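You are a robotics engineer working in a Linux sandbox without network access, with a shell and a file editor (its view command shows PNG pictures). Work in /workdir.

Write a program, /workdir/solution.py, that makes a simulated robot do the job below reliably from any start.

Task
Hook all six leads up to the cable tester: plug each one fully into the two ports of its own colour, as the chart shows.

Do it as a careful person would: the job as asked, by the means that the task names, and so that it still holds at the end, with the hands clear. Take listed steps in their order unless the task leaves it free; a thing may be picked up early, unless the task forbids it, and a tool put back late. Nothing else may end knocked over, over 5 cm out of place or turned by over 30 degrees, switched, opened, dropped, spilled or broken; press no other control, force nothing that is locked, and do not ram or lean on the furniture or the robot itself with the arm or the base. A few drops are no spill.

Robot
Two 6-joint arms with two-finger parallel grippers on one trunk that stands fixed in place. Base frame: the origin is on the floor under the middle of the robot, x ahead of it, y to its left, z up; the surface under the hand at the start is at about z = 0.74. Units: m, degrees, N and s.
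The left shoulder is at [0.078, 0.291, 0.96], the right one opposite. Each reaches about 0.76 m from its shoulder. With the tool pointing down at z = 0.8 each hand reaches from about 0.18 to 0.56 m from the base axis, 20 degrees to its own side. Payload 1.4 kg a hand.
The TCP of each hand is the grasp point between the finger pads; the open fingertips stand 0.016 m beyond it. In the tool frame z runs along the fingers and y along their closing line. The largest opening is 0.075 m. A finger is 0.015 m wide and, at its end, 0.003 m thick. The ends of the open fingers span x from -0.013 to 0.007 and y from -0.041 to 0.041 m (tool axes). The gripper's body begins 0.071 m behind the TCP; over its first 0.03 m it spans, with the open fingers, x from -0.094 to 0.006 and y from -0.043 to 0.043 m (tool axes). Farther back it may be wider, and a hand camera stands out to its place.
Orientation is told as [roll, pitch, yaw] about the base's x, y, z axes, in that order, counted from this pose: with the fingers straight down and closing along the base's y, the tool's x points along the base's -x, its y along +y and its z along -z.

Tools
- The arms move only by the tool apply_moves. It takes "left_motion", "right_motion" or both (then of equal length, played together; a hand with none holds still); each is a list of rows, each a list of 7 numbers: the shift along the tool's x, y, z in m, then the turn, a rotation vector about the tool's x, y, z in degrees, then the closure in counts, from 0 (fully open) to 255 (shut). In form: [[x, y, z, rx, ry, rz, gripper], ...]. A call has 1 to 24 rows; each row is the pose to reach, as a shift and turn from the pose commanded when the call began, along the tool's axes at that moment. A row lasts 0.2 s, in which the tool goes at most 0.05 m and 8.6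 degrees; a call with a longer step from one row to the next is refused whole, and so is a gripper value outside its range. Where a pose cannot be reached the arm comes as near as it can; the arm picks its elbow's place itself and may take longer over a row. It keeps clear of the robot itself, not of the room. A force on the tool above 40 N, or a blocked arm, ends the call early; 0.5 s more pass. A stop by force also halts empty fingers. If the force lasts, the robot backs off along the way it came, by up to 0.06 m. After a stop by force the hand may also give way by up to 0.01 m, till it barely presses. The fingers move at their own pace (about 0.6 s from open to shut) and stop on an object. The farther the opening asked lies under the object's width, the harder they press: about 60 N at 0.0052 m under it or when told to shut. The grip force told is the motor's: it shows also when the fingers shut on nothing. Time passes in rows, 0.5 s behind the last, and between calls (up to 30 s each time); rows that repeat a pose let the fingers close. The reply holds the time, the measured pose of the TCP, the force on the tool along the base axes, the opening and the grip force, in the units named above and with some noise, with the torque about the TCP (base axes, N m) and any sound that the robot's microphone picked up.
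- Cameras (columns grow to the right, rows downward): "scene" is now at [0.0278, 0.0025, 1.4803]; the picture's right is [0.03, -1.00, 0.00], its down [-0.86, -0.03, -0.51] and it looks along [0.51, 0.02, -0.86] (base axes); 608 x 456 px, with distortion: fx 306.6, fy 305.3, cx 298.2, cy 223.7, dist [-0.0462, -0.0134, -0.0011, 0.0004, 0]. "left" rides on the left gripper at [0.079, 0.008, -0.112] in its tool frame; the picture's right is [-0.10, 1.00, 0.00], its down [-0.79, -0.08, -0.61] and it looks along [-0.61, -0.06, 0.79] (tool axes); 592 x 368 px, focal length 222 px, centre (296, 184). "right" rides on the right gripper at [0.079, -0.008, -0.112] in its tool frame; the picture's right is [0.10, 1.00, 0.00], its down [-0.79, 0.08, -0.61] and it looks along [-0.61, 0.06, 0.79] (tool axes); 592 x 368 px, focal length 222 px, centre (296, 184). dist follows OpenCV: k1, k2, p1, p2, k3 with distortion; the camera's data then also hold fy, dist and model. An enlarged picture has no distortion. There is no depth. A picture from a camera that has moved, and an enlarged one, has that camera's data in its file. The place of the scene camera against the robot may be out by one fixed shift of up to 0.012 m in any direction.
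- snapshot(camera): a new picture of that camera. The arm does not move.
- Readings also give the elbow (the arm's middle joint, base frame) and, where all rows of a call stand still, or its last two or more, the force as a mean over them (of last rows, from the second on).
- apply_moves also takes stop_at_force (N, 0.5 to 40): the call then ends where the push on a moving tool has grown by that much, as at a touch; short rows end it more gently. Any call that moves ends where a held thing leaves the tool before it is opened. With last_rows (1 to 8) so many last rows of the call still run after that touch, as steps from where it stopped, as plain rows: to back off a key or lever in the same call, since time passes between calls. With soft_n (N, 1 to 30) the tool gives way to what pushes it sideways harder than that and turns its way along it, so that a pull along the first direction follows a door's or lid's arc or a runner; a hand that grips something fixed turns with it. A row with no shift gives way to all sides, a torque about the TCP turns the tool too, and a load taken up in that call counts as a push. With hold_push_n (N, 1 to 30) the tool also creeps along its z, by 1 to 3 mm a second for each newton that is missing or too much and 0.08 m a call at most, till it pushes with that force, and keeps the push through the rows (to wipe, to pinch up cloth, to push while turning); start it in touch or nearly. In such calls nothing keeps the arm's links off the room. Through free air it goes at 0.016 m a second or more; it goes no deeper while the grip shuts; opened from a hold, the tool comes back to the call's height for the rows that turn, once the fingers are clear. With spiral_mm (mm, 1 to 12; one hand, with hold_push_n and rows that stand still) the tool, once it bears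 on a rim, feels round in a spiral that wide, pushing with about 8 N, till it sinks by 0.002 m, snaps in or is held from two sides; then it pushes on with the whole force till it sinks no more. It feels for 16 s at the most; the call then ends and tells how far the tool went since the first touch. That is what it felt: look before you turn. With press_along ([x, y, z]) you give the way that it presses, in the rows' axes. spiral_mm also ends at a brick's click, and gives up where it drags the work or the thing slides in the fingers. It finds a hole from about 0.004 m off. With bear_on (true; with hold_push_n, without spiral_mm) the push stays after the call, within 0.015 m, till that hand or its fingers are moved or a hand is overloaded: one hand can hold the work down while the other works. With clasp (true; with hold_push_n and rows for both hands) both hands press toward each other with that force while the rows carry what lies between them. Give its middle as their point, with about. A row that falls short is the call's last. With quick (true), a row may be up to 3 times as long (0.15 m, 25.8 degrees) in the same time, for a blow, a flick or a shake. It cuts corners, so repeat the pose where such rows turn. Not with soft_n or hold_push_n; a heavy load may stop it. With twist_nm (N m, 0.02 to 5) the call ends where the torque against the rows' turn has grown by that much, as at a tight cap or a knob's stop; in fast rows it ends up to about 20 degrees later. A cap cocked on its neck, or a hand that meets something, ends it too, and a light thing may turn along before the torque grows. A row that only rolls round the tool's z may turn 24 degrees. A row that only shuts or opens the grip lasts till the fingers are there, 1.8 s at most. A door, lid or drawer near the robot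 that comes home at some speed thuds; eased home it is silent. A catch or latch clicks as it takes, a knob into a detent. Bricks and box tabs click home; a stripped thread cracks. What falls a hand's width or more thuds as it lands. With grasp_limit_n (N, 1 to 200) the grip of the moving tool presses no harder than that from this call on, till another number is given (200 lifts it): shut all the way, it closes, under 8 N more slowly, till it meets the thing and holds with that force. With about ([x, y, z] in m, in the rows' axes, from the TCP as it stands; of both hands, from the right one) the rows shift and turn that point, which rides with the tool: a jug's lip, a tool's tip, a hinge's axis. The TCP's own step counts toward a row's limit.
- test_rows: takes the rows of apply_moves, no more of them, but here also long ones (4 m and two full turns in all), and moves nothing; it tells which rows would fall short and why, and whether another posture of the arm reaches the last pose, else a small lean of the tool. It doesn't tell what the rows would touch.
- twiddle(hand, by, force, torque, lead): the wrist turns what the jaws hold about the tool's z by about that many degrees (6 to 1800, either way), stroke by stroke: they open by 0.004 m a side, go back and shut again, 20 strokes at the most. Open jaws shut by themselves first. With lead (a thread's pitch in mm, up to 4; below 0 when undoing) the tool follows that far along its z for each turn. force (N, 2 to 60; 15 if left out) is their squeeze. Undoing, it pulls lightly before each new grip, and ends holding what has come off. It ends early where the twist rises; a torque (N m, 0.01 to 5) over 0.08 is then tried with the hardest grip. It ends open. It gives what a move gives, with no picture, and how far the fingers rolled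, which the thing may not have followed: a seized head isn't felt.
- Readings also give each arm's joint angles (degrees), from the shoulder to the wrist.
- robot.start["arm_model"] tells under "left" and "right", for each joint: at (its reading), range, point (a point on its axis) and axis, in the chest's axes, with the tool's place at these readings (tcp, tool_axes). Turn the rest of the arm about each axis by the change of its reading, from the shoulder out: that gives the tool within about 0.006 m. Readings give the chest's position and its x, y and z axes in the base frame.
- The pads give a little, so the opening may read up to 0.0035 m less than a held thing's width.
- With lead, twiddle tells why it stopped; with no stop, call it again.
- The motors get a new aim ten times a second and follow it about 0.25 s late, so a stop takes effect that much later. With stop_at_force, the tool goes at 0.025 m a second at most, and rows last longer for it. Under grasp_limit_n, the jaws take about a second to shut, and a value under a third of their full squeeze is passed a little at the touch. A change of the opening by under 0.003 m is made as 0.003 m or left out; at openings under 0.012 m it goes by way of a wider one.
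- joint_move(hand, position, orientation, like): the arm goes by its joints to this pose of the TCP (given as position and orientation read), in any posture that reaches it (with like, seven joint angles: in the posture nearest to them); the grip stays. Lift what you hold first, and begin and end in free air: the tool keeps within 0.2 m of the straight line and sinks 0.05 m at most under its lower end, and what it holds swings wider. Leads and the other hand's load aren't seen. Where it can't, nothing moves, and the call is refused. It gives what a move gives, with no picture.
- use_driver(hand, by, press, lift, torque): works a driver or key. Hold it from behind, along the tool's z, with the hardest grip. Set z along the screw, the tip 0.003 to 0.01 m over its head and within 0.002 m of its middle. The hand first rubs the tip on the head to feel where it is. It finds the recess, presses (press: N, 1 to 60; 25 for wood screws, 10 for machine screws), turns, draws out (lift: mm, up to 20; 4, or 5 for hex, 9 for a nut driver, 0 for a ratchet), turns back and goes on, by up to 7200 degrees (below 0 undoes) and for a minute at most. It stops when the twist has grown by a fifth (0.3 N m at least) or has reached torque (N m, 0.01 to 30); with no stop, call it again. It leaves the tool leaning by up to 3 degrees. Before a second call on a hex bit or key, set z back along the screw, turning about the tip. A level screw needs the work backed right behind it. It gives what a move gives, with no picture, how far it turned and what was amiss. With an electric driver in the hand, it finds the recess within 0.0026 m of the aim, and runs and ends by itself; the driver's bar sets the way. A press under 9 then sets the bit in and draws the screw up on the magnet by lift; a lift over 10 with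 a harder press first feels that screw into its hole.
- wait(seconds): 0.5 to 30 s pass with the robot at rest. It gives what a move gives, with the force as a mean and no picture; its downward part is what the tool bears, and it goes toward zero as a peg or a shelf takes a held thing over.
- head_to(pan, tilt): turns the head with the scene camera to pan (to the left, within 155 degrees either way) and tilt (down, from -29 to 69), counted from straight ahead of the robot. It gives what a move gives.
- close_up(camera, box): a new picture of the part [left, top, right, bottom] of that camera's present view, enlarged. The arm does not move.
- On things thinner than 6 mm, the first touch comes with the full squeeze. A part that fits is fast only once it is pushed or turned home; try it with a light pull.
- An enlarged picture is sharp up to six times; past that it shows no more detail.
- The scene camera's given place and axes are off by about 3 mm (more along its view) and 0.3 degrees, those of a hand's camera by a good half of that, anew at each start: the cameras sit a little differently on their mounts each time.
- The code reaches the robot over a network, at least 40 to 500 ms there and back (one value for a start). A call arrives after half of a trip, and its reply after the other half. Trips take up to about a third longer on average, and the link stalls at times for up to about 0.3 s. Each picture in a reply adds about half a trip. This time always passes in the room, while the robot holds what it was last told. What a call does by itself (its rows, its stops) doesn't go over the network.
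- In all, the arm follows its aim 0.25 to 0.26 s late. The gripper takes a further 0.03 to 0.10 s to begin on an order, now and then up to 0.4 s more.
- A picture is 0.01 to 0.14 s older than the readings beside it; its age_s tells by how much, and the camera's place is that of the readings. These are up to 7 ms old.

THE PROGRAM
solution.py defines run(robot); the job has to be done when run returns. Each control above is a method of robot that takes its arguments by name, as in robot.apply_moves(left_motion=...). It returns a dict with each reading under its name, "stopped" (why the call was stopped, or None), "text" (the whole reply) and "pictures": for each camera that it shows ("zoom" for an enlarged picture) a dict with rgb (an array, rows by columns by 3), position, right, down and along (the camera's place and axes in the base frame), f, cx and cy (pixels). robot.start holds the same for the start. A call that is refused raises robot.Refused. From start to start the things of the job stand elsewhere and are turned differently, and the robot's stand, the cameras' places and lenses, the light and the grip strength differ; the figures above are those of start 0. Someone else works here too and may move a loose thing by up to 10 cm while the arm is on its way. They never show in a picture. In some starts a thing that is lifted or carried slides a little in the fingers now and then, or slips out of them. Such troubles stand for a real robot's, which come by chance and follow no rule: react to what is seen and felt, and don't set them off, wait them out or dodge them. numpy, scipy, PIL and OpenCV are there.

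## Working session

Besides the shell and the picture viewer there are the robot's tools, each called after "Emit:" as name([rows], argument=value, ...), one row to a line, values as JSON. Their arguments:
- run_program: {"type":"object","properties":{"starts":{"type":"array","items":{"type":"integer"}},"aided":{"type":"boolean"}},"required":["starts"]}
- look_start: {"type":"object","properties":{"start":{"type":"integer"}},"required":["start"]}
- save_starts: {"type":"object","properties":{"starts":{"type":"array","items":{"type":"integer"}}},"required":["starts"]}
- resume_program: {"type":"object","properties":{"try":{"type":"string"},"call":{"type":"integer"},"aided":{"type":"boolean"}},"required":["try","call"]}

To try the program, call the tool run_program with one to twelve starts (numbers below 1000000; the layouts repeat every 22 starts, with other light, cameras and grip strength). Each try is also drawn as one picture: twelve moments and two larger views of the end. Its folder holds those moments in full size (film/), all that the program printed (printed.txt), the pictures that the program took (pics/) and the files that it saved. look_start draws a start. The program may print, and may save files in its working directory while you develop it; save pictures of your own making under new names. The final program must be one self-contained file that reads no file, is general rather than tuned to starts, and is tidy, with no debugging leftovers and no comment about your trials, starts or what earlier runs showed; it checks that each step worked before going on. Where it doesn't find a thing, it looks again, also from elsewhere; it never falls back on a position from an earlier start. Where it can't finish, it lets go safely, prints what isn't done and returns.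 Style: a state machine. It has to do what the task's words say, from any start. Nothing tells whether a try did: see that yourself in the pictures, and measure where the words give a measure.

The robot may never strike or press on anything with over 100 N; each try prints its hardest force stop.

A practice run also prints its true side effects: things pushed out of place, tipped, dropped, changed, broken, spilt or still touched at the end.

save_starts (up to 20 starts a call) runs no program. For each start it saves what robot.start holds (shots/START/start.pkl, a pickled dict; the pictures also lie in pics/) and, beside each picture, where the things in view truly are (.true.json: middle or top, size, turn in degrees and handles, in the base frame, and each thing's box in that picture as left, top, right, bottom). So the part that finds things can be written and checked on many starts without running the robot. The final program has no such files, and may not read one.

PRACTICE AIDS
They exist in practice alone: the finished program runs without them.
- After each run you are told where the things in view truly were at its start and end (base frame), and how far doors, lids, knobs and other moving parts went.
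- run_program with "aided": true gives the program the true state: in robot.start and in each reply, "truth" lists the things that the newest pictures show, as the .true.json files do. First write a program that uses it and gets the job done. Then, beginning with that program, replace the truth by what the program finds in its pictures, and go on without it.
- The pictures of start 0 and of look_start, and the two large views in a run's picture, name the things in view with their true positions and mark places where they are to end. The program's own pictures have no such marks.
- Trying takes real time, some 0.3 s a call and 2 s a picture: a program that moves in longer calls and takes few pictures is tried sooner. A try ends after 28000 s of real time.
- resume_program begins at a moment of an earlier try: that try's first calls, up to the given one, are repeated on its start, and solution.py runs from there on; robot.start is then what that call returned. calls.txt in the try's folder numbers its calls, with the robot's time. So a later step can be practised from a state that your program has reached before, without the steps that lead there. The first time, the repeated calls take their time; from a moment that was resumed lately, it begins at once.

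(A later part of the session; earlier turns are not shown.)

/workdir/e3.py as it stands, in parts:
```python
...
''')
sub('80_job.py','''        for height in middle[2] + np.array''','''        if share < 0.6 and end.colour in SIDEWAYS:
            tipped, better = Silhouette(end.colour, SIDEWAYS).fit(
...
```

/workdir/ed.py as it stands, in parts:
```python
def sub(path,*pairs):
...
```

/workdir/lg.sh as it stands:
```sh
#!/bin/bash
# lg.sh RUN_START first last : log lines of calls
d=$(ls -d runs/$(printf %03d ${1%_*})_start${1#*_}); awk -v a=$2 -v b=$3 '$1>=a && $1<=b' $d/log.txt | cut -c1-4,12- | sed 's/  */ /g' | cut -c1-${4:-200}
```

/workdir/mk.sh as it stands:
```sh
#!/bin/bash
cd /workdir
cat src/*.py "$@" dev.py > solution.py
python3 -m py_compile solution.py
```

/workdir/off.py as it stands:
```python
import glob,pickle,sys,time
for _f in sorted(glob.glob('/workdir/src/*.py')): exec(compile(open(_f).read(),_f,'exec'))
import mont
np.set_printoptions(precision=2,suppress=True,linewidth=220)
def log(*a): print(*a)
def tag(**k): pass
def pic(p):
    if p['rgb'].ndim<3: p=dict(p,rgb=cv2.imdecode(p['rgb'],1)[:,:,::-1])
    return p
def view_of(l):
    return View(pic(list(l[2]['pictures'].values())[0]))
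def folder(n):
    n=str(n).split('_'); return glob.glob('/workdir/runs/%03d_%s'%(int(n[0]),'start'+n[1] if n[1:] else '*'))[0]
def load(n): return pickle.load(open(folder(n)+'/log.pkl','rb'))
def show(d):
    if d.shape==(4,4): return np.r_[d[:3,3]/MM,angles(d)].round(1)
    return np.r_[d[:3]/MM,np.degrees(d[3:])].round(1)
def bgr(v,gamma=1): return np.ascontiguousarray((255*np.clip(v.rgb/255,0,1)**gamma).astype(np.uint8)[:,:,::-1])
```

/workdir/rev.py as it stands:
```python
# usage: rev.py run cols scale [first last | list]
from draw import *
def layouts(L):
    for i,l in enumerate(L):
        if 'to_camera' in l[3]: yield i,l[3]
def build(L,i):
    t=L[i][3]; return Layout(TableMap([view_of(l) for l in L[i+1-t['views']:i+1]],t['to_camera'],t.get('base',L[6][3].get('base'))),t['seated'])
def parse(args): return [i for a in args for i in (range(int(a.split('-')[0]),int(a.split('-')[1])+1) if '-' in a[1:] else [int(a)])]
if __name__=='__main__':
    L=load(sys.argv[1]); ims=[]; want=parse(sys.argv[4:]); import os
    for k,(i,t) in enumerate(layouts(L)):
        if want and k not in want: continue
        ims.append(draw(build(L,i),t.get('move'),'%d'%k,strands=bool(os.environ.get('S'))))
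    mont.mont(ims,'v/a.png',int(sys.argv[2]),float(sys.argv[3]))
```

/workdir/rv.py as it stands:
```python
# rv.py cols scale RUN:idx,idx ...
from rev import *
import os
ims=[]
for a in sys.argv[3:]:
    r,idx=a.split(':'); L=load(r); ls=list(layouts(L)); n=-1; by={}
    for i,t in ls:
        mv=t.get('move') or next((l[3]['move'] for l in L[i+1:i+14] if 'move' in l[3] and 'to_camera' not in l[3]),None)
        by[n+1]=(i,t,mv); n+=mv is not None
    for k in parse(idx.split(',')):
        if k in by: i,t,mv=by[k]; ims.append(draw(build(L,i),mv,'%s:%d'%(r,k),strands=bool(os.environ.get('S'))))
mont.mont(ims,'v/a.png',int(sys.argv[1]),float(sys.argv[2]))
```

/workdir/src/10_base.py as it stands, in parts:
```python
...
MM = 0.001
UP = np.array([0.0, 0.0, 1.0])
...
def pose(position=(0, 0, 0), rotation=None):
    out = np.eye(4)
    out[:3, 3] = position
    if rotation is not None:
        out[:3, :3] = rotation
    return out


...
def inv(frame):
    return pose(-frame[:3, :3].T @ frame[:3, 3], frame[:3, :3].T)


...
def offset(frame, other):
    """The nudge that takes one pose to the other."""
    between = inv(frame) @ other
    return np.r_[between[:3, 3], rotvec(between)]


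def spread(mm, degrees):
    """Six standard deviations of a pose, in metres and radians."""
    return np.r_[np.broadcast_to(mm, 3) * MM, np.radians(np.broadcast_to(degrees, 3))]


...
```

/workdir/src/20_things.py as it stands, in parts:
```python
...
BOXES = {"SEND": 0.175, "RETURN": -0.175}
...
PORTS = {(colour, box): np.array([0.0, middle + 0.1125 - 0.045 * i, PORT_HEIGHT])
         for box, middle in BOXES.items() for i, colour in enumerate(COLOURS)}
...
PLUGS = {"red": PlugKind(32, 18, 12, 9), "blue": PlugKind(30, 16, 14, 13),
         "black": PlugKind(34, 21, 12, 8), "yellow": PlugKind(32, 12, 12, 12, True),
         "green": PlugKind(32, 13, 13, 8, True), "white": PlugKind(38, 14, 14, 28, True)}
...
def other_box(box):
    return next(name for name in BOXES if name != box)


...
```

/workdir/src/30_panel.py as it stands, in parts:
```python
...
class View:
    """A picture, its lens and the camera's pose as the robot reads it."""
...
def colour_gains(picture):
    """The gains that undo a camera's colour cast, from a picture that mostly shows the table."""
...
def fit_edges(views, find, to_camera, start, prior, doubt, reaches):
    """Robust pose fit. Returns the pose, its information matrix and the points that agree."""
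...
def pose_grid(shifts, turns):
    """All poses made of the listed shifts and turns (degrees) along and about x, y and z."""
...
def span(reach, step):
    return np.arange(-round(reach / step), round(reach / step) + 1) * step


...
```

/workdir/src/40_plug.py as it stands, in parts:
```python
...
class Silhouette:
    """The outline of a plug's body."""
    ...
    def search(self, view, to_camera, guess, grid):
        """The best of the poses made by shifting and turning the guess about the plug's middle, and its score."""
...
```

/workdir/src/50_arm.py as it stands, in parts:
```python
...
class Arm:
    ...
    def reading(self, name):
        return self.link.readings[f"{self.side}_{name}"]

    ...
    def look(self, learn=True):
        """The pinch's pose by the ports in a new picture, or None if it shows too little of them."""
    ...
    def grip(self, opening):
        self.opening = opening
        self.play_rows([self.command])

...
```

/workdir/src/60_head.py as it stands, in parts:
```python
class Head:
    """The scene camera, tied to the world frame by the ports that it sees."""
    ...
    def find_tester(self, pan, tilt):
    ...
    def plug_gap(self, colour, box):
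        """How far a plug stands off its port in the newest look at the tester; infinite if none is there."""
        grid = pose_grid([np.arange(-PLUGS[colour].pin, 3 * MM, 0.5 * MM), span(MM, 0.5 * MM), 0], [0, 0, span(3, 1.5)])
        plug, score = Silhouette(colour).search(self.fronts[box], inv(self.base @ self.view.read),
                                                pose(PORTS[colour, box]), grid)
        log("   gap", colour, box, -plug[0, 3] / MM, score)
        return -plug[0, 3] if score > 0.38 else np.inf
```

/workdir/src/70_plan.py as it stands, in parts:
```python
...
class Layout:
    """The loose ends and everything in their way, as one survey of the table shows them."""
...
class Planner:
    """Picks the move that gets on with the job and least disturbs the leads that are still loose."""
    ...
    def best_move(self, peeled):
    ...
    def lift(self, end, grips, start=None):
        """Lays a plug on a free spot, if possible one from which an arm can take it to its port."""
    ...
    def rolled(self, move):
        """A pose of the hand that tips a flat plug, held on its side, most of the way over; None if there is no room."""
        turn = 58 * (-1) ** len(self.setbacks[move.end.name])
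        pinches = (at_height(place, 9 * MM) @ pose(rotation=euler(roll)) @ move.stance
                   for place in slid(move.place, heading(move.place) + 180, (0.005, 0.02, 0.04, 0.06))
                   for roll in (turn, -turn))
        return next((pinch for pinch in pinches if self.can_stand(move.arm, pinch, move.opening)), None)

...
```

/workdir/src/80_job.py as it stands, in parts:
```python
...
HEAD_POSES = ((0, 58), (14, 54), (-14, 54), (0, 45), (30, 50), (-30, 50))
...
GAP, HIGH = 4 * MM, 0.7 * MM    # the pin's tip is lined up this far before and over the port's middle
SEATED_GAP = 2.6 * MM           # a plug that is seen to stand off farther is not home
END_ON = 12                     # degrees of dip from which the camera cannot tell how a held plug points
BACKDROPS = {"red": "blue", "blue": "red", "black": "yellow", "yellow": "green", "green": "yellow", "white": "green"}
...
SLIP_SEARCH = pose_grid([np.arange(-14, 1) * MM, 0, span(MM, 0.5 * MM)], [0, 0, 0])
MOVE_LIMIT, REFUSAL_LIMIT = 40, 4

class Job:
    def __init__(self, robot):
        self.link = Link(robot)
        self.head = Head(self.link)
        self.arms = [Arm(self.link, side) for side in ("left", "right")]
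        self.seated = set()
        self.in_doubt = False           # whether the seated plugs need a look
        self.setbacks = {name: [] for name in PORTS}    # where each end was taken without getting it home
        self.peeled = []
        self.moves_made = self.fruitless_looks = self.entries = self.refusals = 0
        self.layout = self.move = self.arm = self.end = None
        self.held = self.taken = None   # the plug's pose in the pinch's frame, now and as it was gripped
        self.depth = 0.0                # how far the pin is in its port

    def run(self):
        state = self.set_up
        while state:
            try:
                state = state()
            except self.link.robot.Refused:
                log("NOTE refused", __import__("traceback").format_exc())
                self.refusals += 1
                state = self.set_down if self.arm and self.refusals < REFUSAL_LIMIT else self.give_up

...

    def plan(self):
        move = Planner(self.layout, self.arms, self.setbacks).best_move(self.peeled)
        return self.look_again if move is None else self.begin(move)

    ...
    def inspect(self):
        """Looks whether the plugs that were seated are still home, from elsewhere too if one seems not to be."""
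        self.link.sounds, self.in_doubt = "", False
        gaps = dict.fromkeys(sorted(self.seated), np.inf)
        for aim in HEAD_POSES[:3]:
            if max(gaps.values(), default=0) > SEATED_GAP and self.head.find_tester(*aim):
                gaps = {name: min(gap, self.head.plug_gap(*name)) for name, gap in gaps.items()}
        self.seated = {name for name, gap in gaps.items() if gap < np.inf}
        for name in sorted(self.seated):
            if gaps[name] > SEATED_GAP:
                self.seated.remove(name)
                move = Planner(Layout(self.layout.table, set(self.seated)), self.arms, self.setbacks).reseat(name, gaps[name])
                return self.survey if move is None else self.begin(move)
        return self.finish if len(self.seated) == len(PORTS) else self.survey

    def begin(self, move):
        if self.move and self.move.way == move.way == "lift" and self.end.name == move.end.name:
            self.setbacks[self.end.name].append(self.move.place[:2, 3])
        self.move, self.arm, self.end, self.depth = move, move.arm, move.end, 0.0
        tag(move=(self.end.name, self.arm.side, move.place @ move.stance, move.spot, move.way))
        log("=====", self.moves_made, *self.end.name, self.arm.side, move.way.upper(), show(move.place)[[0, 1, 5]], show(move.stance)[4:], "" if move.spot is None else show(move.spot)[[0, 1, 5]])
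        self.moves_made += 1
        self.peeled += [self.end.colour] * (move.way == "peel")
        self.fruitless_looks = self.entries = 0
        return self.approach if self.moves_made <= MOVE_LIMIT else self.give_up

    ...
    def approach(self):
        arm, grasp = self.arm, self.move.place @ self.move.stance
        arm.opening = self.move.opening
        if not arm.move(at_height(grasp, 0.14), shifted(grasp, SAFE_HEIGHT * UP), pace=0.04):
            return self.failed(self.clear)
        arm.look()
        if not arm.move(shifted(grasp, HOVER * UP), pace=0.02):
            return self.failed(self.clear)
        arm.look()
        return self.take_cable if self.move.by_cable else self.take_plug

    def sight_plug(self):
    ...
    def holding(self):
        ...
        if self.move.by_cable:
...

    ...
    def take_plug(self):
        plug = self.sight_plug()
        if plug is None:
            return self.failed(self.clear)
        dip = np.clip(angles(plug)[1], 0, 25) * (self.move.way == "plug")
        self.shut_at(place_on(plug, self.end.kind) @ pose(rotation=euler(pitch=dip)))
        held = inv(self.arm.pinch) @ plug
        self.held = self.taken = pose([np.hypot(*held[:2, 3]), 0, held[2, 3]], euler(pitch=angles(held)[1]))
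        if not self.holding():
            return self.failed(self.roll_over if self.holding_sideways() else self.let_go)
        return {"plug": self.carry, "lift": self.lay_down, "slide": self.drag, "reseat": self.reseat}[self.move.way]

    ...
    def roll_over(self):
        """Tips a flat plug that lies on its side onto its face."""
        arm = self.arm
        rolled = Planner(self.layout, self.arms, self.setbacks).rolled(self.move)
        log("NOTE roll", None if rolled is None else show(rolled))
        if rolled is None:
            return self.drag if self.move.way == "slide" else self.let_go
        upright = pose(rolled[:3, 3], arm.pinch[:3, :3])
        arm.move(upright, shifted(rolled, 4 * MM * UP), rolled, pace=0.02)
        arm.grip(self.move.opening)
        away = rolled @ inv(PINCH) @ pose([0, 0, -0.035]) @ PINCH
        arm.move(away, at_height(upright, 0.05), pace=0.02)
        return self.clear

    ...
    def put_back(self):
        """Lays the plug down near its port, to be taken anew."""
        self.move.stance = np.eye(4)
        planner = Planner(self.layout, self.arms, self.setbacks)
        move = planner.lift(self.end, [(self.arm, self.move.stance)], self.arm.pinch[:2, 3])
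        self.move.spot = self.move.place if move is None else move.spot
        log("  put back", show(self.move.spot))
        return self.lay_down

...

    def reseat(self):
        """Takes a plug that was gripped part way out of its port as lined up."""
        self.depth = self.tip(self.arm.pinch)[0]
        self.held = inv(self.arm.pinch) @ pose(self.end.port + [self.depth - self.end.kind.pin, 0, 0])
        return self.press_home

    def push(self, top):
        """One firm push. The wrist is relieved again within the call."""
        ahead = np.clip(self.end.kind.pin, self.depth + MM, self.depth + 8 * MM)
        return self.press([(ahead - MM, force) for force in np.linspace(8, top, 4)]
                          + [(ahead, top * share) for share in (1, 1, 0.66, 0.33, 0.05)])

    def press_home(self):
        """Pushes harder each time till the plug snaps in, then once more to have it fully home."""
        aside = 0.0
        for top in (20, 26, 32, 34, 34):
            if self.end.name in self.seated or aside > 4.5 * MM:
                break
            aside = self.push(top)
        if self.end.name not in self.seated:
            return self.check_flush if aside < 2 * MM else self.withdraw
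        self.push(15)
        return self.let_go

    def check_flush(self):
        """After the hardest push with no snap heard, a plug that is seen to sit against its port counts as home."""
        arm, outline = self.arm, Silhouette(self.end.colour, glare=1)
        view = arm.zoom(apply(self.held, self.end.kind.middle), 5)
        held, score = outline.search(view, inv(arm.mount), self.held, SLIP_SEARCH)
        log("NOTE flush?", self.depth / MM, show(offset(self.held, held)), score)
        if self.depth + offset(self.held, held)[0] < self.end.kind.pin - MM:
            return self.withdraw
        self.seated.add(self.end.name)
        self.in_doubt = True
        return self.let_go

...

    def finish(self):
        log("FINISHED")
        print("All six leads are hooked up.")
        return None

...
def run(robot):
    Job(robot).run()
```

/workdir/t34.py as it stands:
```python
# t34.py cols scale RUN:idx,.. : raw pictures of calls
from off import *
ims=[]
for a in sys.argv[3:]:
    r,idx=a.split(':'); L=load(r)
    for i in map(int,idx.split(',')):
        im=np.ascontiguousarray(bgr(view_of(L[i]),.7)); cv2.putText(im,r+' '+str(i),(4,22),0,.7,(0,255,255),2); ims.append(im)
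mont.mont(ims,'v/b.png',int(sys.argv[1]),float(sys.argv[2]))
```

```bash
cd /workdir && cp -r src old/src_v5 && cat ed.py && python3 - <<'E'
from ed import sub
sub('60_head.py',
('        grid = pose_grid([np.arange(-PLUGS[colour].pin','\n\n\n'),
'''        outline, view, to_camera = Silhouette(colour), self.fronts[box], inv(self.base @ self.view.read)
        depths = np.arange(-PLUGS[colour].pin, 3 * MM, 0.5 * MM)
        start, score = outline.search(view, to_camera, pose(PORTS[colour, box]),
                                      pose_grid([depths, span(3 * MM, 0.5 * MM), 0], [0, 0, span(9, 1.5)]))
        if score < 0.38:
            log("   gap", colour, box, np.inf, score)
            return np.inf
        plug = fit_edges([view], outline.find, lambda p: to_camera @ p, start, start,
                         spread([2, 1, 0.05], [0.1, 0.1, 3]), (3, 2))[0]
        log("   gap", colour, box, -plug[0, 3] / MM, score)
        return -plug[0, 3]

    def plug_gaps(self, names):
        """The plugs' gaps, each taken against its mate's, since the measure has a bias for each kind of plug."""
        gaps = {name: self.plug_gap(*name) for name in names}
        return {(colour, box): gap - min(gaps.get((colour, other_box(box)), MM), MM)
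                for (colour, box), gap in gaps.items()}''')
sub('80_job.py',
'SEATED_GAP = 2.6 * MM           # a plug that is seen to stand off farther is not home\n',
'''FLUSH_GAP = 0.8 * MM            # a plug that is seen to stand off farther is pushed home again
LATCHED_GAP = 2.6 * MM          # up to here it has snapped in already
''',
'MOVE_LIMIT, REFUSAL_LIMIT = 40, 4','MOVE_LIMIT, RESEAT_LIMIT, REFUSAL_LIMIT = 60, 3, 4',
'        self.peeled = []\n','''        self.peeled, self.reseated = [], []
        self.gaps = {}                  # how far the seated plugs stood off their ports at the last look
''',
('        gaps = dict.fromkeys(sorted(self.seated), np.inf)','    def begin('),
'''        gaps = self.gaps = dict.fromkeys(sorted(self.seated), np.inf)
        for aim in HEAD_POSES[:3]:
            if max(gaps.values(), default=0) > FLUSH_GAP and self.head.find_tester(*aim):
                gaps.update({name: min(gap, gaps[name]) for name, gap in self.head.plug_gaps(gaps).items()})
        spent = {name for name in gaps if self.reseated.count(name) >= RESEAT_LIMIT}
        self.seated = {name for name, gap in gaps.items() if gap < (LATCHED_GAP if name in spent else np.inf)}
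        for name in sorted(self.seated - spent):
            if gaps[name] > FLUSH_GAP:
                self.reseated.append(name)
                self.layout, self.in_doubt = Layout(self.layout.table, self.seated - {name}), True
                move = self.planner().reseat(name, gaps[name])
                return self.survey if move is None else self.begin(move)
        return self.report if len(self.seated) == len(PORTS) else self.survey

''',
'''    def plan(self):
        move = Planner(self.layout, self.arms, self.setbacks).best_move(self.peeled)''',
'''    def planner(self):
        return Planner(self.layout, self.arms, self.setbacks)

    def plan(self):
        move = self.planner().best_move(self.peeled)''',
'rolled = Planner(self.layout, self.arms, self.setbacks).rolled(self.move)','rolled = self.planner().rolled(self.move)',
'''        planner = Planner(self.layout, self.arms, self.setbacks)
        move = planner.lift(''','''        move = self.planner().lift(''',
'''        return self.take_cable if self.move.by_cable else self.take_plug
''','''        if self.move.way == "reseat":
            return self.reseat
        return self.take_cable if self.move.by_cable else self.take_plug
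''',
', "slide": self.drag, "reseat": self.reseat}',', "slide": self.drag}',
('    def reseat(self):','    def push('),
'''    def reseat(self):
        """Squarely grips a plug that stands off its port and pushes it home; the next look tells whether it went."""
        arm, gap = self.arm, -self.end.plug[0, 3]
        arm.move(self.move.place @ self.move.stance, pace=0.005)
        arm.grip(0)
        arm.look(learn=False)  # DEV
        log("  regrip", show(offset(self.move.place @ self.move.stance, arm.pinch)), "gap", gap / MM, "width", arm.reading("gripper_width") / MM)
        if not self.holding():
            return self.let_go
        self.held = self.taken = inv(arm.pinch) @ self.end.plug
        self.depth = self.end.kind.pin - gap
        if gap > LATCHED_GAP:
            self.seated.remove(self.end.name)
            return self.press_home
        self.push(22 + 4 * self.reseated.count(self.end.name))
        return self.let_go

''',
('        aside = 0.0\n        for top in (20','    def check_flush'),
'''        aside = 0.0
        for top in (20, 26, 32, 34, 34):
            if self.end.name in self.seated or aside > 4.5 * MM:
                break
            aside = self.push(top)
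        if self.end.name not in self.seated:
            return self.check_flush if aside < 2 * MM else self.withdraw
        self.push(top - 4)
        return self.let_go

''',
('    def finish(self):','\n\ndef run('),
'''    def report(self):
        missing = [" ".join(name) for name in PORTS if name not in self.seated or self.gaps.get(name, 0) > FLUSH_GAP]
        log("GIVE UP" if missing else "FINISHED", missing)
        print("Not fully plugged in: " + ", ".join(missing) if missing else "All six leads are hooked up.")
''')
E
sed -i 's/self\.give_up/self.report/g' src/80_job.py; ./mk.sh; tail -12 src/80_job.py
cat > t37.py <<'E'
from off import *
import off,collections
S=collections.defaultdict(list)
off.log=lambda *a:S[a[1]].append(round(float(a[4]),2))
for d in sorted(glob.glob('runs/02[56]_*')):
    r=str(int(d[5:8]))+'_'+d.split('start')[1]; L=load(r)
    i=min(i for i,l in enumerate(L) if 'base' in l[3] and 'to_camera' not in l[3])
    gains=colour_gains(pic(L[0][2]['pictures']['scene']))
    V=lambda j:View(pic(list(L[j][2]['pictures'].values())[0]),gains)
    h=Head(None); h.view=V(i-2); h.fronts=dict(zip(BOXES,(V(i-1),V(i)))); h.base=L[i][3]['base']
    h.plug_gaps(PORTS)
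for k,v in S.items(): print(k,sorted(v)[-6:])
E
python3 t37.py
```

```text
def sub(path,*pairs):
    path='/workdir/src/'+path; s=open(path).read()
    for a,b in zip(pairs[::2],pairs[1::2]):
        if isinstance(a,tuple):
            assert s.count(a[0])==1,(path,s.count(a[0]),a[0])
            i=s.index(a[0]); j=len(s) if a[1] is None else s.index(a[1],i+1); s=s[:i]+b+s[j:]; continue
        assert s.count(a)==1,(path,s.count(a),a)
        s=s.replace(a,b)
    open(path,'w').write(s)
                 at_height(shifted(start, [-0.03, 0, 0]), 0.17), pace=0.025)
        arm.park()
        return self.survey

    def report(self):
        missing = [" ".join(name) for name in PORTS if name not in self.seated or self.gaps.get(name, 0) > FLUSH_GAP]
        log("GIVE UP" if missing else "FINISHED", missing)
        print("Not fully plugged in: " + ", ".join(missing) if missing else "All six leads are hooked up.")


def run(robot):
    Job(robot).run()
red [0.07, 0.07, 0.07, 0.08, 0.1, 0.17]
blue [0.2, 0.2, 0.2, 0.2, 0.2, 0.2]
black [0.29, 0.29, 0.3, 0.3, 0.3, 0.31]
yellow [0.15, 0.15, 0.15, 0.15, 0.15, 0.15]
green [0.03, 0.03, 0.03, 0.03, 0.03, 0.06]
white [0.15, 0.15, 0.15, 0.16, 0.24, 0.32]
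```

```bash
cd /workdir && ./lg.sh 26_14 247 375 150 | grep -v -E "press to|miss|look |settle|gap |stopped in" | head -60; python3 t34.py 4 0.6 26_16:490,560,571,678 26_14:286,297,308,323
```

```text
 247 ranks red-R! 0.8 red-S! 1.8 blu-R 2.5 gre-S 2.7 bla-S! 5.0 yel-R 6.0 bla-R 12.0 yel-S 12.0
 247 drag cost 2.21 4
 247 ===== 7 red RETURN right TUG [ -30.7 -304.2 -23.5] [ 0. -24.] [-119.1 -369.7 -23.5]
 255 shut [ 21. -11.7 24.7 -2.9 -7.2 -2.9] width 0.00 18.00
 256 FAILED in take_cable
 263 ranks red-R! 1.3 red-S! 1.8 blu-R 2.5 gre-S 2.9 bla-S! 5.0 yel-R 6.0 bla-R 12.0 yel-S 12.0
 263 drag cost 0.46 2
 263 ===== 8 red SEND right TUG [-37.2 -54.2 61.5] [-0. 0.] [-127.2 -56.5 61.5]
 271 shut [ 1.4 2.4 4.4 0.9 -0.7 0.3] width 1.70 18.00
 280 ranks red-R! 1.3 blu-R 2.6 gre-S 4.4 bla-S! 5.0 yel-R 6.0 red-S 6.7 bla-R 12.0 yel-S 12.0
 280 drag cost 1.66 0
 280 ===== 9 red RETURN right SLIDE [ -41. -242.9 132.5] [40. 0.] [ -49.6 -203.8 132.5]
 286 sight [16.1 10.7 0.9 0. 0.2 -5.3] 0.13
 286 sight sideways [10.5 12.6 3.6 -0. 0.2 -5.5] 0.12
 286 sight raised [ 6.4 9.3 9. -0.8 4.8 -3.9] 0.09
 286 sight raised [ 0.4 9.3 12.1 17.9 -5. -12.5] 0.24
 286 sight raised [17.4 7.5 31.2 13.9 8.3 -6. ] 0.20
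 286 FAILED in take_plug
 291 ranks red-R! 1.8 blu-R 2.6 gre-S 4.4 bla-S! 5.0 yel-R 6.0 red-S 6.7 bla-R 12.0 yel-S 12.0
 291 drag cost 1.86 0
 291 ===== 10 red RETURN right SLIDE [ -40.7 -239.3 124. ] [40. 0.] [ -85.7 -217.4 124. ]
 297 sight [ 9.8 8.4 0.4 0. 0.4 -9.5] 0.17
 297 sight sideways [ 7.6 13.5 3.7 -0.2 0. 1.4] 0.12
 297 sight raised [ 6.3 7.5 8.2 18.2 13.9 -7.5] 0.16
 297 sight raised [ 8.3 9.6 15.6 -2.2 -2. 4.1] 0.14
 297 sight raised [15.4 9.9 25.5 0.2 2.2 8. ] 0.27
 297 FAILED in take_plug
 302 ranks red-R! 2.3 blu-R 2.6 gre-S 4.4 bla-S! 5.0 yel-R 6.0 red-S 6.7 bla-R 12.0 yel-S 12.0
 302 drag cost 1.68 0
 302 ===== 11 red RETURN right SLIDE [ -45.1 -229.5 125.5] [40. 0.] [ -90.6 -208.7 125.5]
 308 sight [ 3.6 6.4 0.6 -0. 0.1 -17.5] 0.14
 308 sight sideways [ 7.3 6. 3.3 -0.1 0.4 -17. ] 0.13
 308 sight raised [ 1.6 11. 6.5 -10.8 -4.9 9.7] 0.07
 308 sight raised [ 14.5 0.6 21.5 0.3 -9.1 -11.4] 0.29
 308 sight raised [ 16.9 0.3 16.2 -2. 14.6 -16.8] 0.95
 311 shut [ 0. -0.7 -1.5 -0.1 0.2 -0.1] width 20.10 18.00
 311 FAILED in take_plug
 318 ranks red-R 2.4 blu-R 2.6 gre-S 4.3 bla-S! 5.0 yel-R 6.0 red-S 6.7 bla-R 12.0 yel-S 12.0
 318 ===== 12 red RETURN right PLUG [ -42. -225.7 114. ] [ 0. -32.] 
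 323 sight [-11.3 -0.9 -1.3 -0.1 -1.5 -19.2] 0.12
 323 sight sideways [ 1.2 -1.6 3.3 0.2 -0.3 -15.4] 0.21
 323 sight raised [ 2. 3.6 10.1 -9.5 -31.1 2.3] 0.20
 323 sight raised [ 10. 7.8 20.2 -13.1 -31. 1.6] 0.22
 323 sight raised [ 9.2 7.3 21.5 -0.5 15.4 -3.2] 0.25
 323 FAILED in take_plug
 328 ranks blu-R 2.6 red-R! 3.3 gre-S 4.2 bla-S! 5.0 yel-R 6.0 red-S 6.7 bla-R 12.0 yel-S 12.0
 328 ===== 13 blue RETURN right PLUG [-102.9 65.6 -11.5] [-0. 0.] 
 333 sight [ 0.9 -1. -1.9 -0.1 0.3 -2.4] 0.89
 336 shut [-0.1 0.6 -0.7 0.3 -0.1 -0. ] width 14.90 16.00
 339 gauge [15.9 0.1 6.7 -0.3 0.6 0.2] change [-3.2 1.5 0.5] 0.59
 339 clearance 6.67
 347 >> ['heard: snap']
 357 ranks red-R! 3.3 gre-S 4.0 bla-S! 5.0 yel-R 6.0 red-S 6.7 bla-R 12.0 yel-S 12.0
 357 drag cost 1.85 0
 357 ===== 14 red RETURN right SLIDE [ -41.6 -224.1 110. ] [ -0. 180.] [ -90.8 -215.4 110. ]
 362 sight [ -4.2 -3.4 3.4 -0.6 -0. -15.1] 0.31
 362 sight sideways [ -6.6 -0.7 4.4 0. 1.7 -15.9] 0.30
 362 sight raised [ -0.8 -2.7 4.9 -1.7 2.7 -10.2] 0.31
 362 sight raised [ -2.6 -1.2 8. -6. 20.9 -23. ] 0.43
 362 sight raised [ 13.8 5.8 21.3 8.6 3.8 -11.9] 0.29
```

View /workdir/v/b.png

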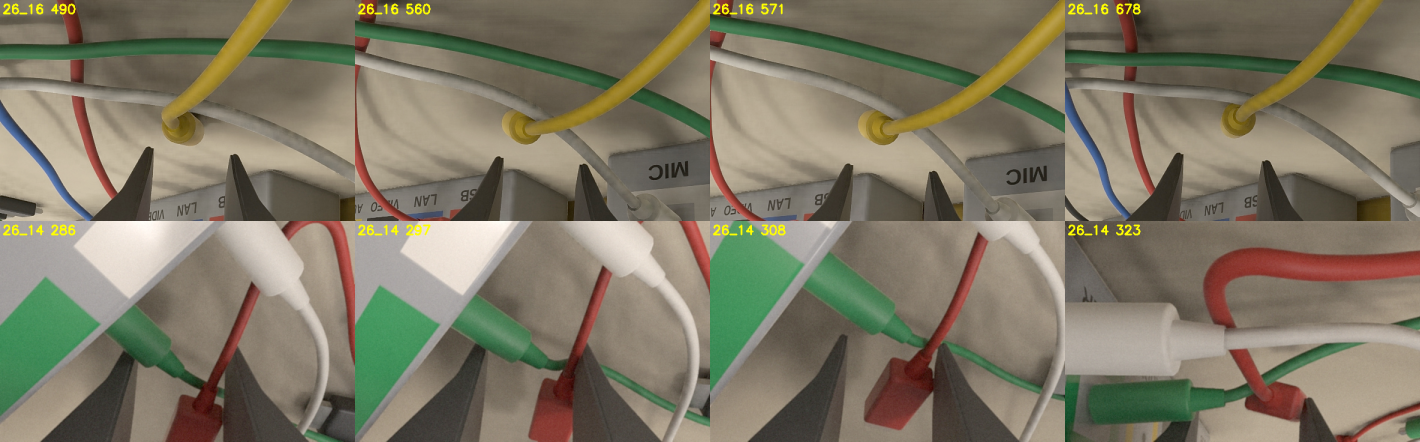

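```bash
cd /workdir && python3 rv.py 3 0.8 26_14:4,5,6,7 26_20:0,1,2,3,4,5,6,9,10,11,12
```

```text
(no output)
```

View /workdir/v/a.png

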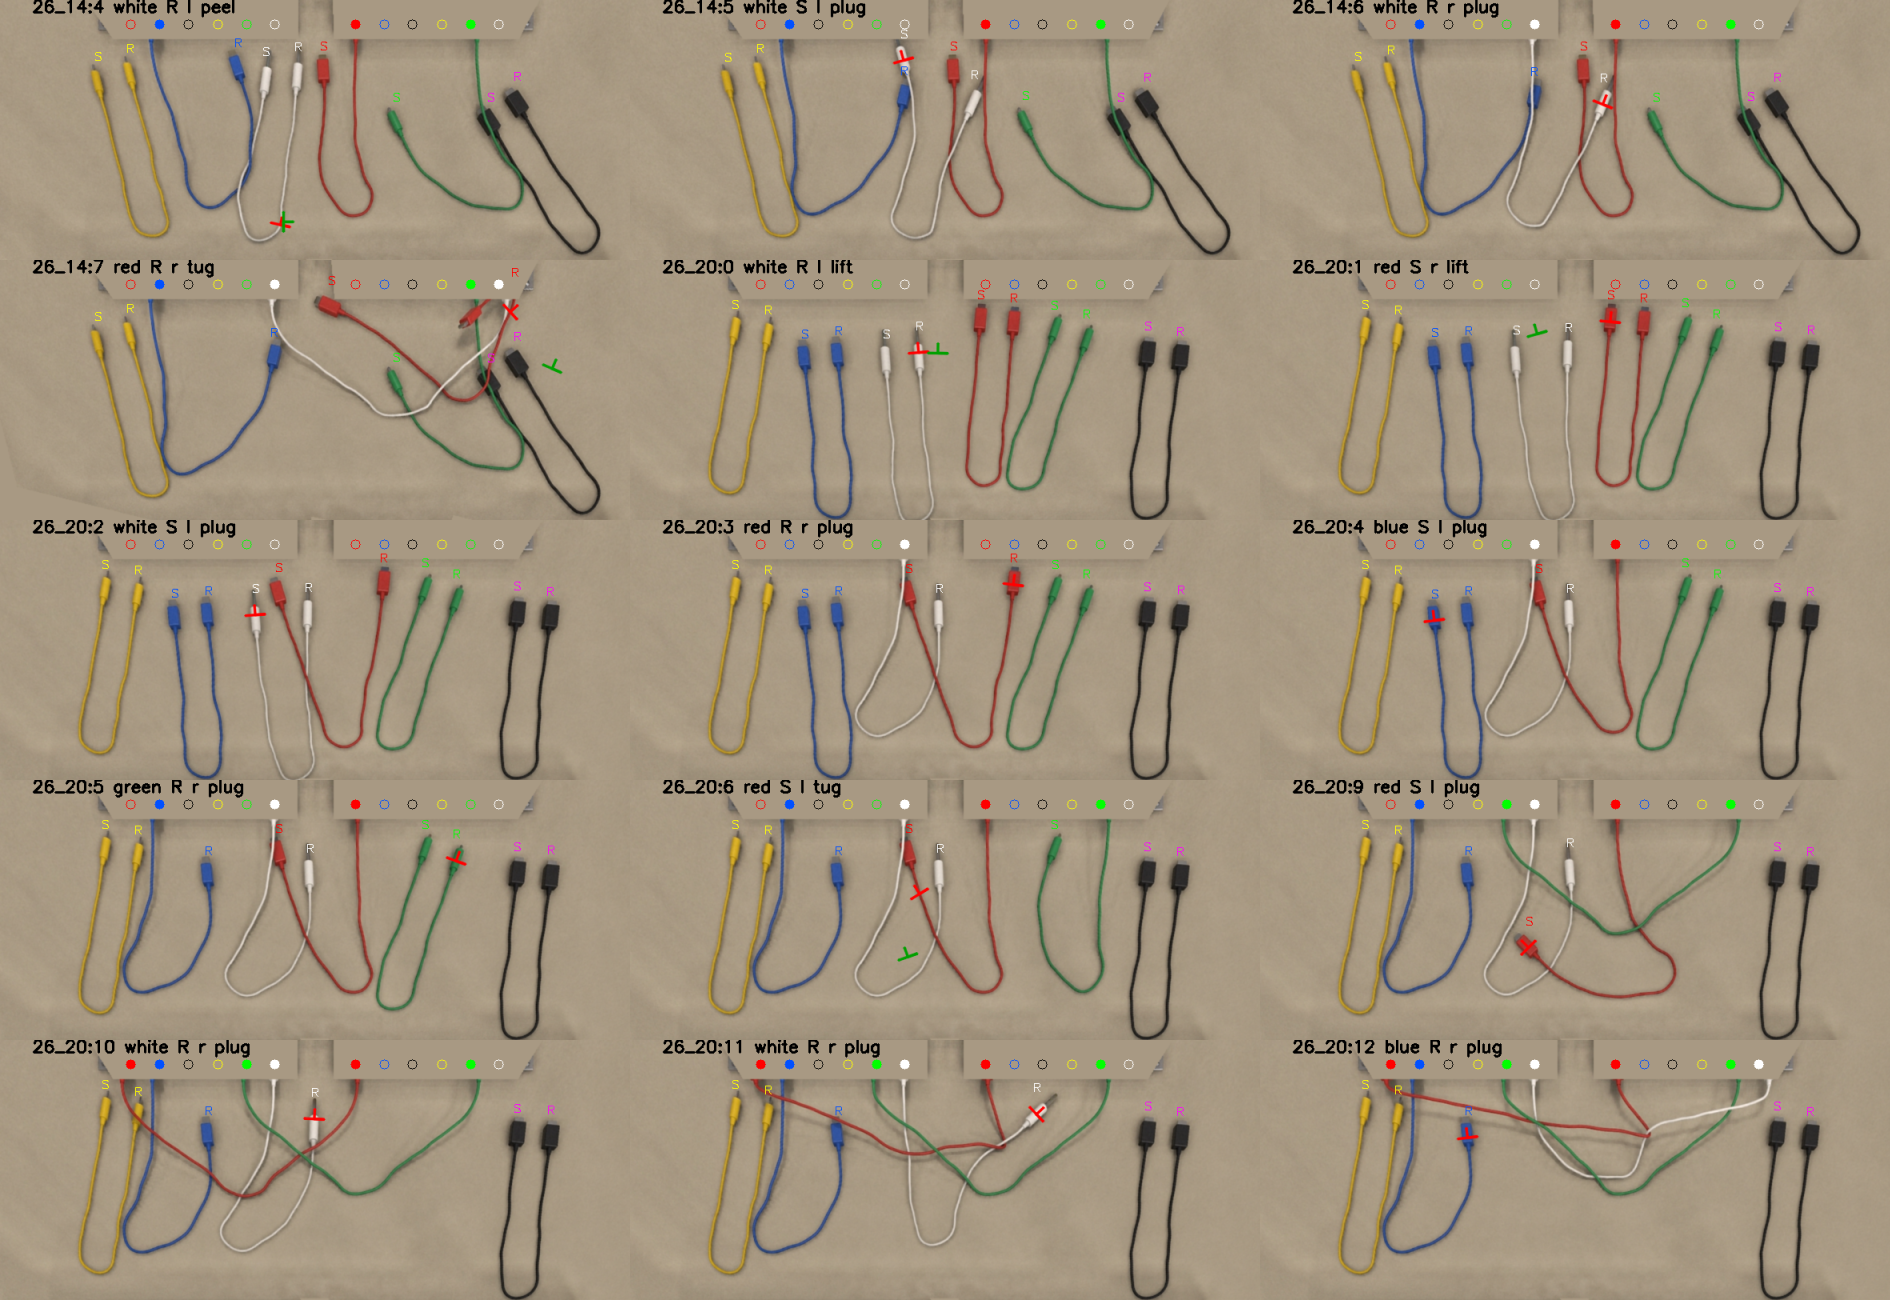

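```bash
cd /workdir && cat > x20.py <<'E'
class Job2(Job):
    short = {("red", "RETURN"), ("black", "SEND"), ("white", "RETURN"), ("green", "SEND")}
    def press_home(self):
        if self.end.name in self.short:
            self.short = self.short - {self.end.name}
            if self.end.name not in self.seated: self.push(9)
            log("NOTE left short", self.depth / MM)
            self.seated.add(self.end.name)
            return self.let_go
        return Job.press_home(self)
def experiment(robot):
    job = Job2(robot); real = job.head.plug_gaps
    def fake(names):
        g = real(names)
        for n in (("red", "SEND"), ("blue", "RETURN"), ("yellow", "RETURN"), ("white", "SEND")):
            if n in g and n not in job.reseated: g[n] = max(g[n], 1.2 * MM)
        return g
    job.head.plug_gaps = fake
    job.run()
E
./mk.sh x20.py
```

```text
(no output)
```

Emit:
run_program(starts=[13,17,53], aided=true)

```text
start 13: the program ran to its end; ended at 859 s after 685 calls; force stops 1, the hardest at 43 N; side effects: none; picture: runs/027_start13/film.png
truly, at the start (base frame, m): white lead middle [0.32, -0.1, 0.744]; white plug middle [0.475, -0.075, 0.747], turned -84.0 degrees; white plug middle [0.477, -0.117, 0.747], turned -91.0 degrees; yellow lead middle [0.362, 0.268, 0.742]; yellow plug middle [0.496, 0.205, 0.746], turned -125.0 degrees; yellow plug middle [0.465, 0.163, 0.746], turned -125.0 degrees; green lead middle [0.313, -0.327, 0.743]; green plug middle [0.45, -0.291, 0.746], turned -86.0 degrees; green plug middle [0.461, -0.339, 0.746], turned -93.0 degrees; blue lead middle [0.358, -0.023, 0.742]; blue plug middle [0.495, 0.032, 0.747], turned -78.0 degrees; blue plug middle [0.505, -0.019, 0.747], turned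 -78.0 degrees; red lead middle [0.321, -0.136, 0.743]; red plug middle [0.457, -0.177, 0.746], turned -114.0 degrees; red plug middle [0.447, -0.215, 0.746], turned -111.0 degrees; black lead middle [0.274, -0.379, 0.743]
truly, at the end (base frame, m): white lead middle [0.427, -0.253, 0.758]; white plug middle [0.547, -0.088, 0.782], turned -90.0 degrees; white plug middle [0.547, -0.438, 0.782], turned -90.0 degrees; yellow lead middle [0.432, -0.171, 0.761]; yellow plug middle [0.542, 0.002, 0.782], turned -89.0 degrees; yellow plug middle [0.542, -0.348, 0.782], turned -90.0 degrees; green lead middle [0.431, -0.219, 0.759]; green plug middle [0.537, -0.043, 0.782], turned -89.0 degrees; green plug middle [0.54, -0.392, 0.782], turned -90.0 degrees; blue lead middle [0.433, -0.082, 0.761]; blue plug middle [0.541, 0.092, 0.782], turned -90.0 degrees; blue plug middle [0.541, -0.258, 0.782], turned -90.0 degrees; red lead middle [0.431, -0.037, 0.757]; red plug middle [0.538, 0.137, 0.782], turned -90.0 degrees; red plug middle [0.538, -0.212, 0.781], turned -91.0 degrees; black lead middle [0.428, -0.128, 0.761]
All six leads are hooked up.
real 1086 cpu 71

start 17: the program ran to its end; ended at 1012 s after 699 calls; force stops 1, the hardest at 40 N; side effects: none; picture: runs/027_start17/film.png
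truly, at the start (base frame, m): white lead middle [0.349, 0.147, 0.742]; white plug middle [0.489, 0.073, 0.747], turned -128.0 degrees; white plug middle [0.458, 0.032, 0.747], turned -128.0 degrees; yellow lead middle [0.352, 0.414, 0.742]; yellow plug middle [0.497, 0.38, 0.746], turned -113.0 degrees; yellow plug middle [0.476, 0.332, 0.746], turned -113.0 degrees; green lead middle [0.337, -0.143, 0.742]; green plug middle [0.477, -0.151, 0.746], turned -97.0 degrees; green plug middle [0.477, -0.198, 0.746], turned -104.0 degrees; blue lead middle [0.364, 0.256, 0.742]; blue plug middle [0.506, 0.214, 0.747], turned -117.0 degrees; blue plug middle [0.482, 0.168, 0.747], turned -117.0 degrees; red lead middle [0.321, -0.087, 0.744]; red plug middle [0.46, -0.04, 0.746], turned -82.0 degrees; red plug middle [0.468, -0.092, 0.746], turned -82.0 degrees; black lead middle [0.366, -0.324, 0.742]
truly, at the end (base frame, m): white lead middle [0.429, -0.102, 0.756]; white plug middle [0.547, 0.062, 0.782], turned -90.0 degrees; white plug middle [0.547, -0.288, 0.782], turned -90.0 degrees; yellow lead middle [0.433, -0.015, 0.763]; yellow plug middle [0.542, 0.152, 0.782], turned -90.0 degrees; yellow plug middle [0.542, -0.198, 0.782], turned -90.0 degrees; green lead middle [0.433, -0.071, 0.76]; green plug middle [0.54, 0.107, 0.782], turned -90.0 degrees; green plug middle [0.54, -0.243, 0.782], turned -91.0 degrees; blue lead middle [0.434, 0.071, 0.76]; blue plug middle [0.542, 0.242, 0.782], turned -90.0 degrees; blue plug middle [0.541, -0.108, 0.782], turned -90.0 degrees; red lead middle [0.433, 0.096, 0.76]; red plug middle [0.539, 0.287, 0.782], turned -90.0 degrees; red plug middle [0.538, -0.062, 0.781], turned -90.0 degrees; black lead middle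 [0.427, 0.016, 0.763]
All six leads are hooked up.
real 1170 cpu 74

start 53: the program ran to its end; ended at 1154 s after 801 calls; force stops 3, the hardest at 40 N; side effects: none; picture: runs/027_start53/film.png
truly, at the start (base frame, m): white lead middle [0.312, 0.049, 0.742]; white plug middle [0.467, 0.08, 0.747], turned -88.0 degrees; white plug middle [0.469, 0.028, 0.747], turned -88.0 degrees; yellow lead middle [0.343, 0.334, 0.743]; yellow plug middle [0.482, 0.383, 0.746], turned -85.0 degrees; yellow plug middle [0.491, 0.333, 0.746], turned -81.0 degrees; green lead middle [0.305, -0.149, 0.742]; green plug middle [0.45, -0.135, 0.746], turned -95.0 degrees; green plug middle [0.445, -0.187, 0.746], turned -95.0 degrees; blue lead middle [0.374, 0.29, 0.744]; blue plug middle [0.499, 0.214, 0.747], turned -130.0 degrees; blue plug middle [0.466, 0.174, 0.747], turned -132.0 degrees; red lead middle [0.33, -0.027, 0.742]; red plug middle [0.476, -0.012, 0.746], turned -94.0 degrees; red plug middle [0.472, -0.064, 0.746], turned -94.0 degrees; black lead middle [0.334, -0.251, 0.742]
truly, at the end (base frame, m): white lead middle [0.426, -0.12, 0.76]; white plug middle [0.547, 0.062, 0.782], turned -90.0 degrees; white plug middle [0.547, -0.288, 0.782], turned -90.0 degrees; yellow lead middle [0.442, -0.016, 0.759]; yellow plug middle [0.542, 0.152, 0.782], turned -90.0 degrees; yellow plug middle [0.542, -0.198, 0.782], turned -90.0 degrees; green lead middle [0.449, -0.05, 0.766]; green plug middle [0.539, 0.107, 0.782], turned -88.0 degrees; green plug middle [0.54, -0.242, 0.782], turned -91.0 degrees; blue lead middle [0.434, 0.068, 0.758]; blue plug middle [0.541, 0.242, 0.782], turned -89.0 degrees; blue plug middle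 [0.541, -0.108, 0.782], turned -90.0 degrees; red lead middle [0.437, 0.087, 0.761]; red plug middle [0.538, 0.287, 0.782], turned -89.0 degrees; red plug middle [0.538, -0.063, 0.782], turned -90.0 degrees; black lead middle [0.431, 0.026, 0.761]
All six leads are hooked up.
real 1487 cpu 79
```

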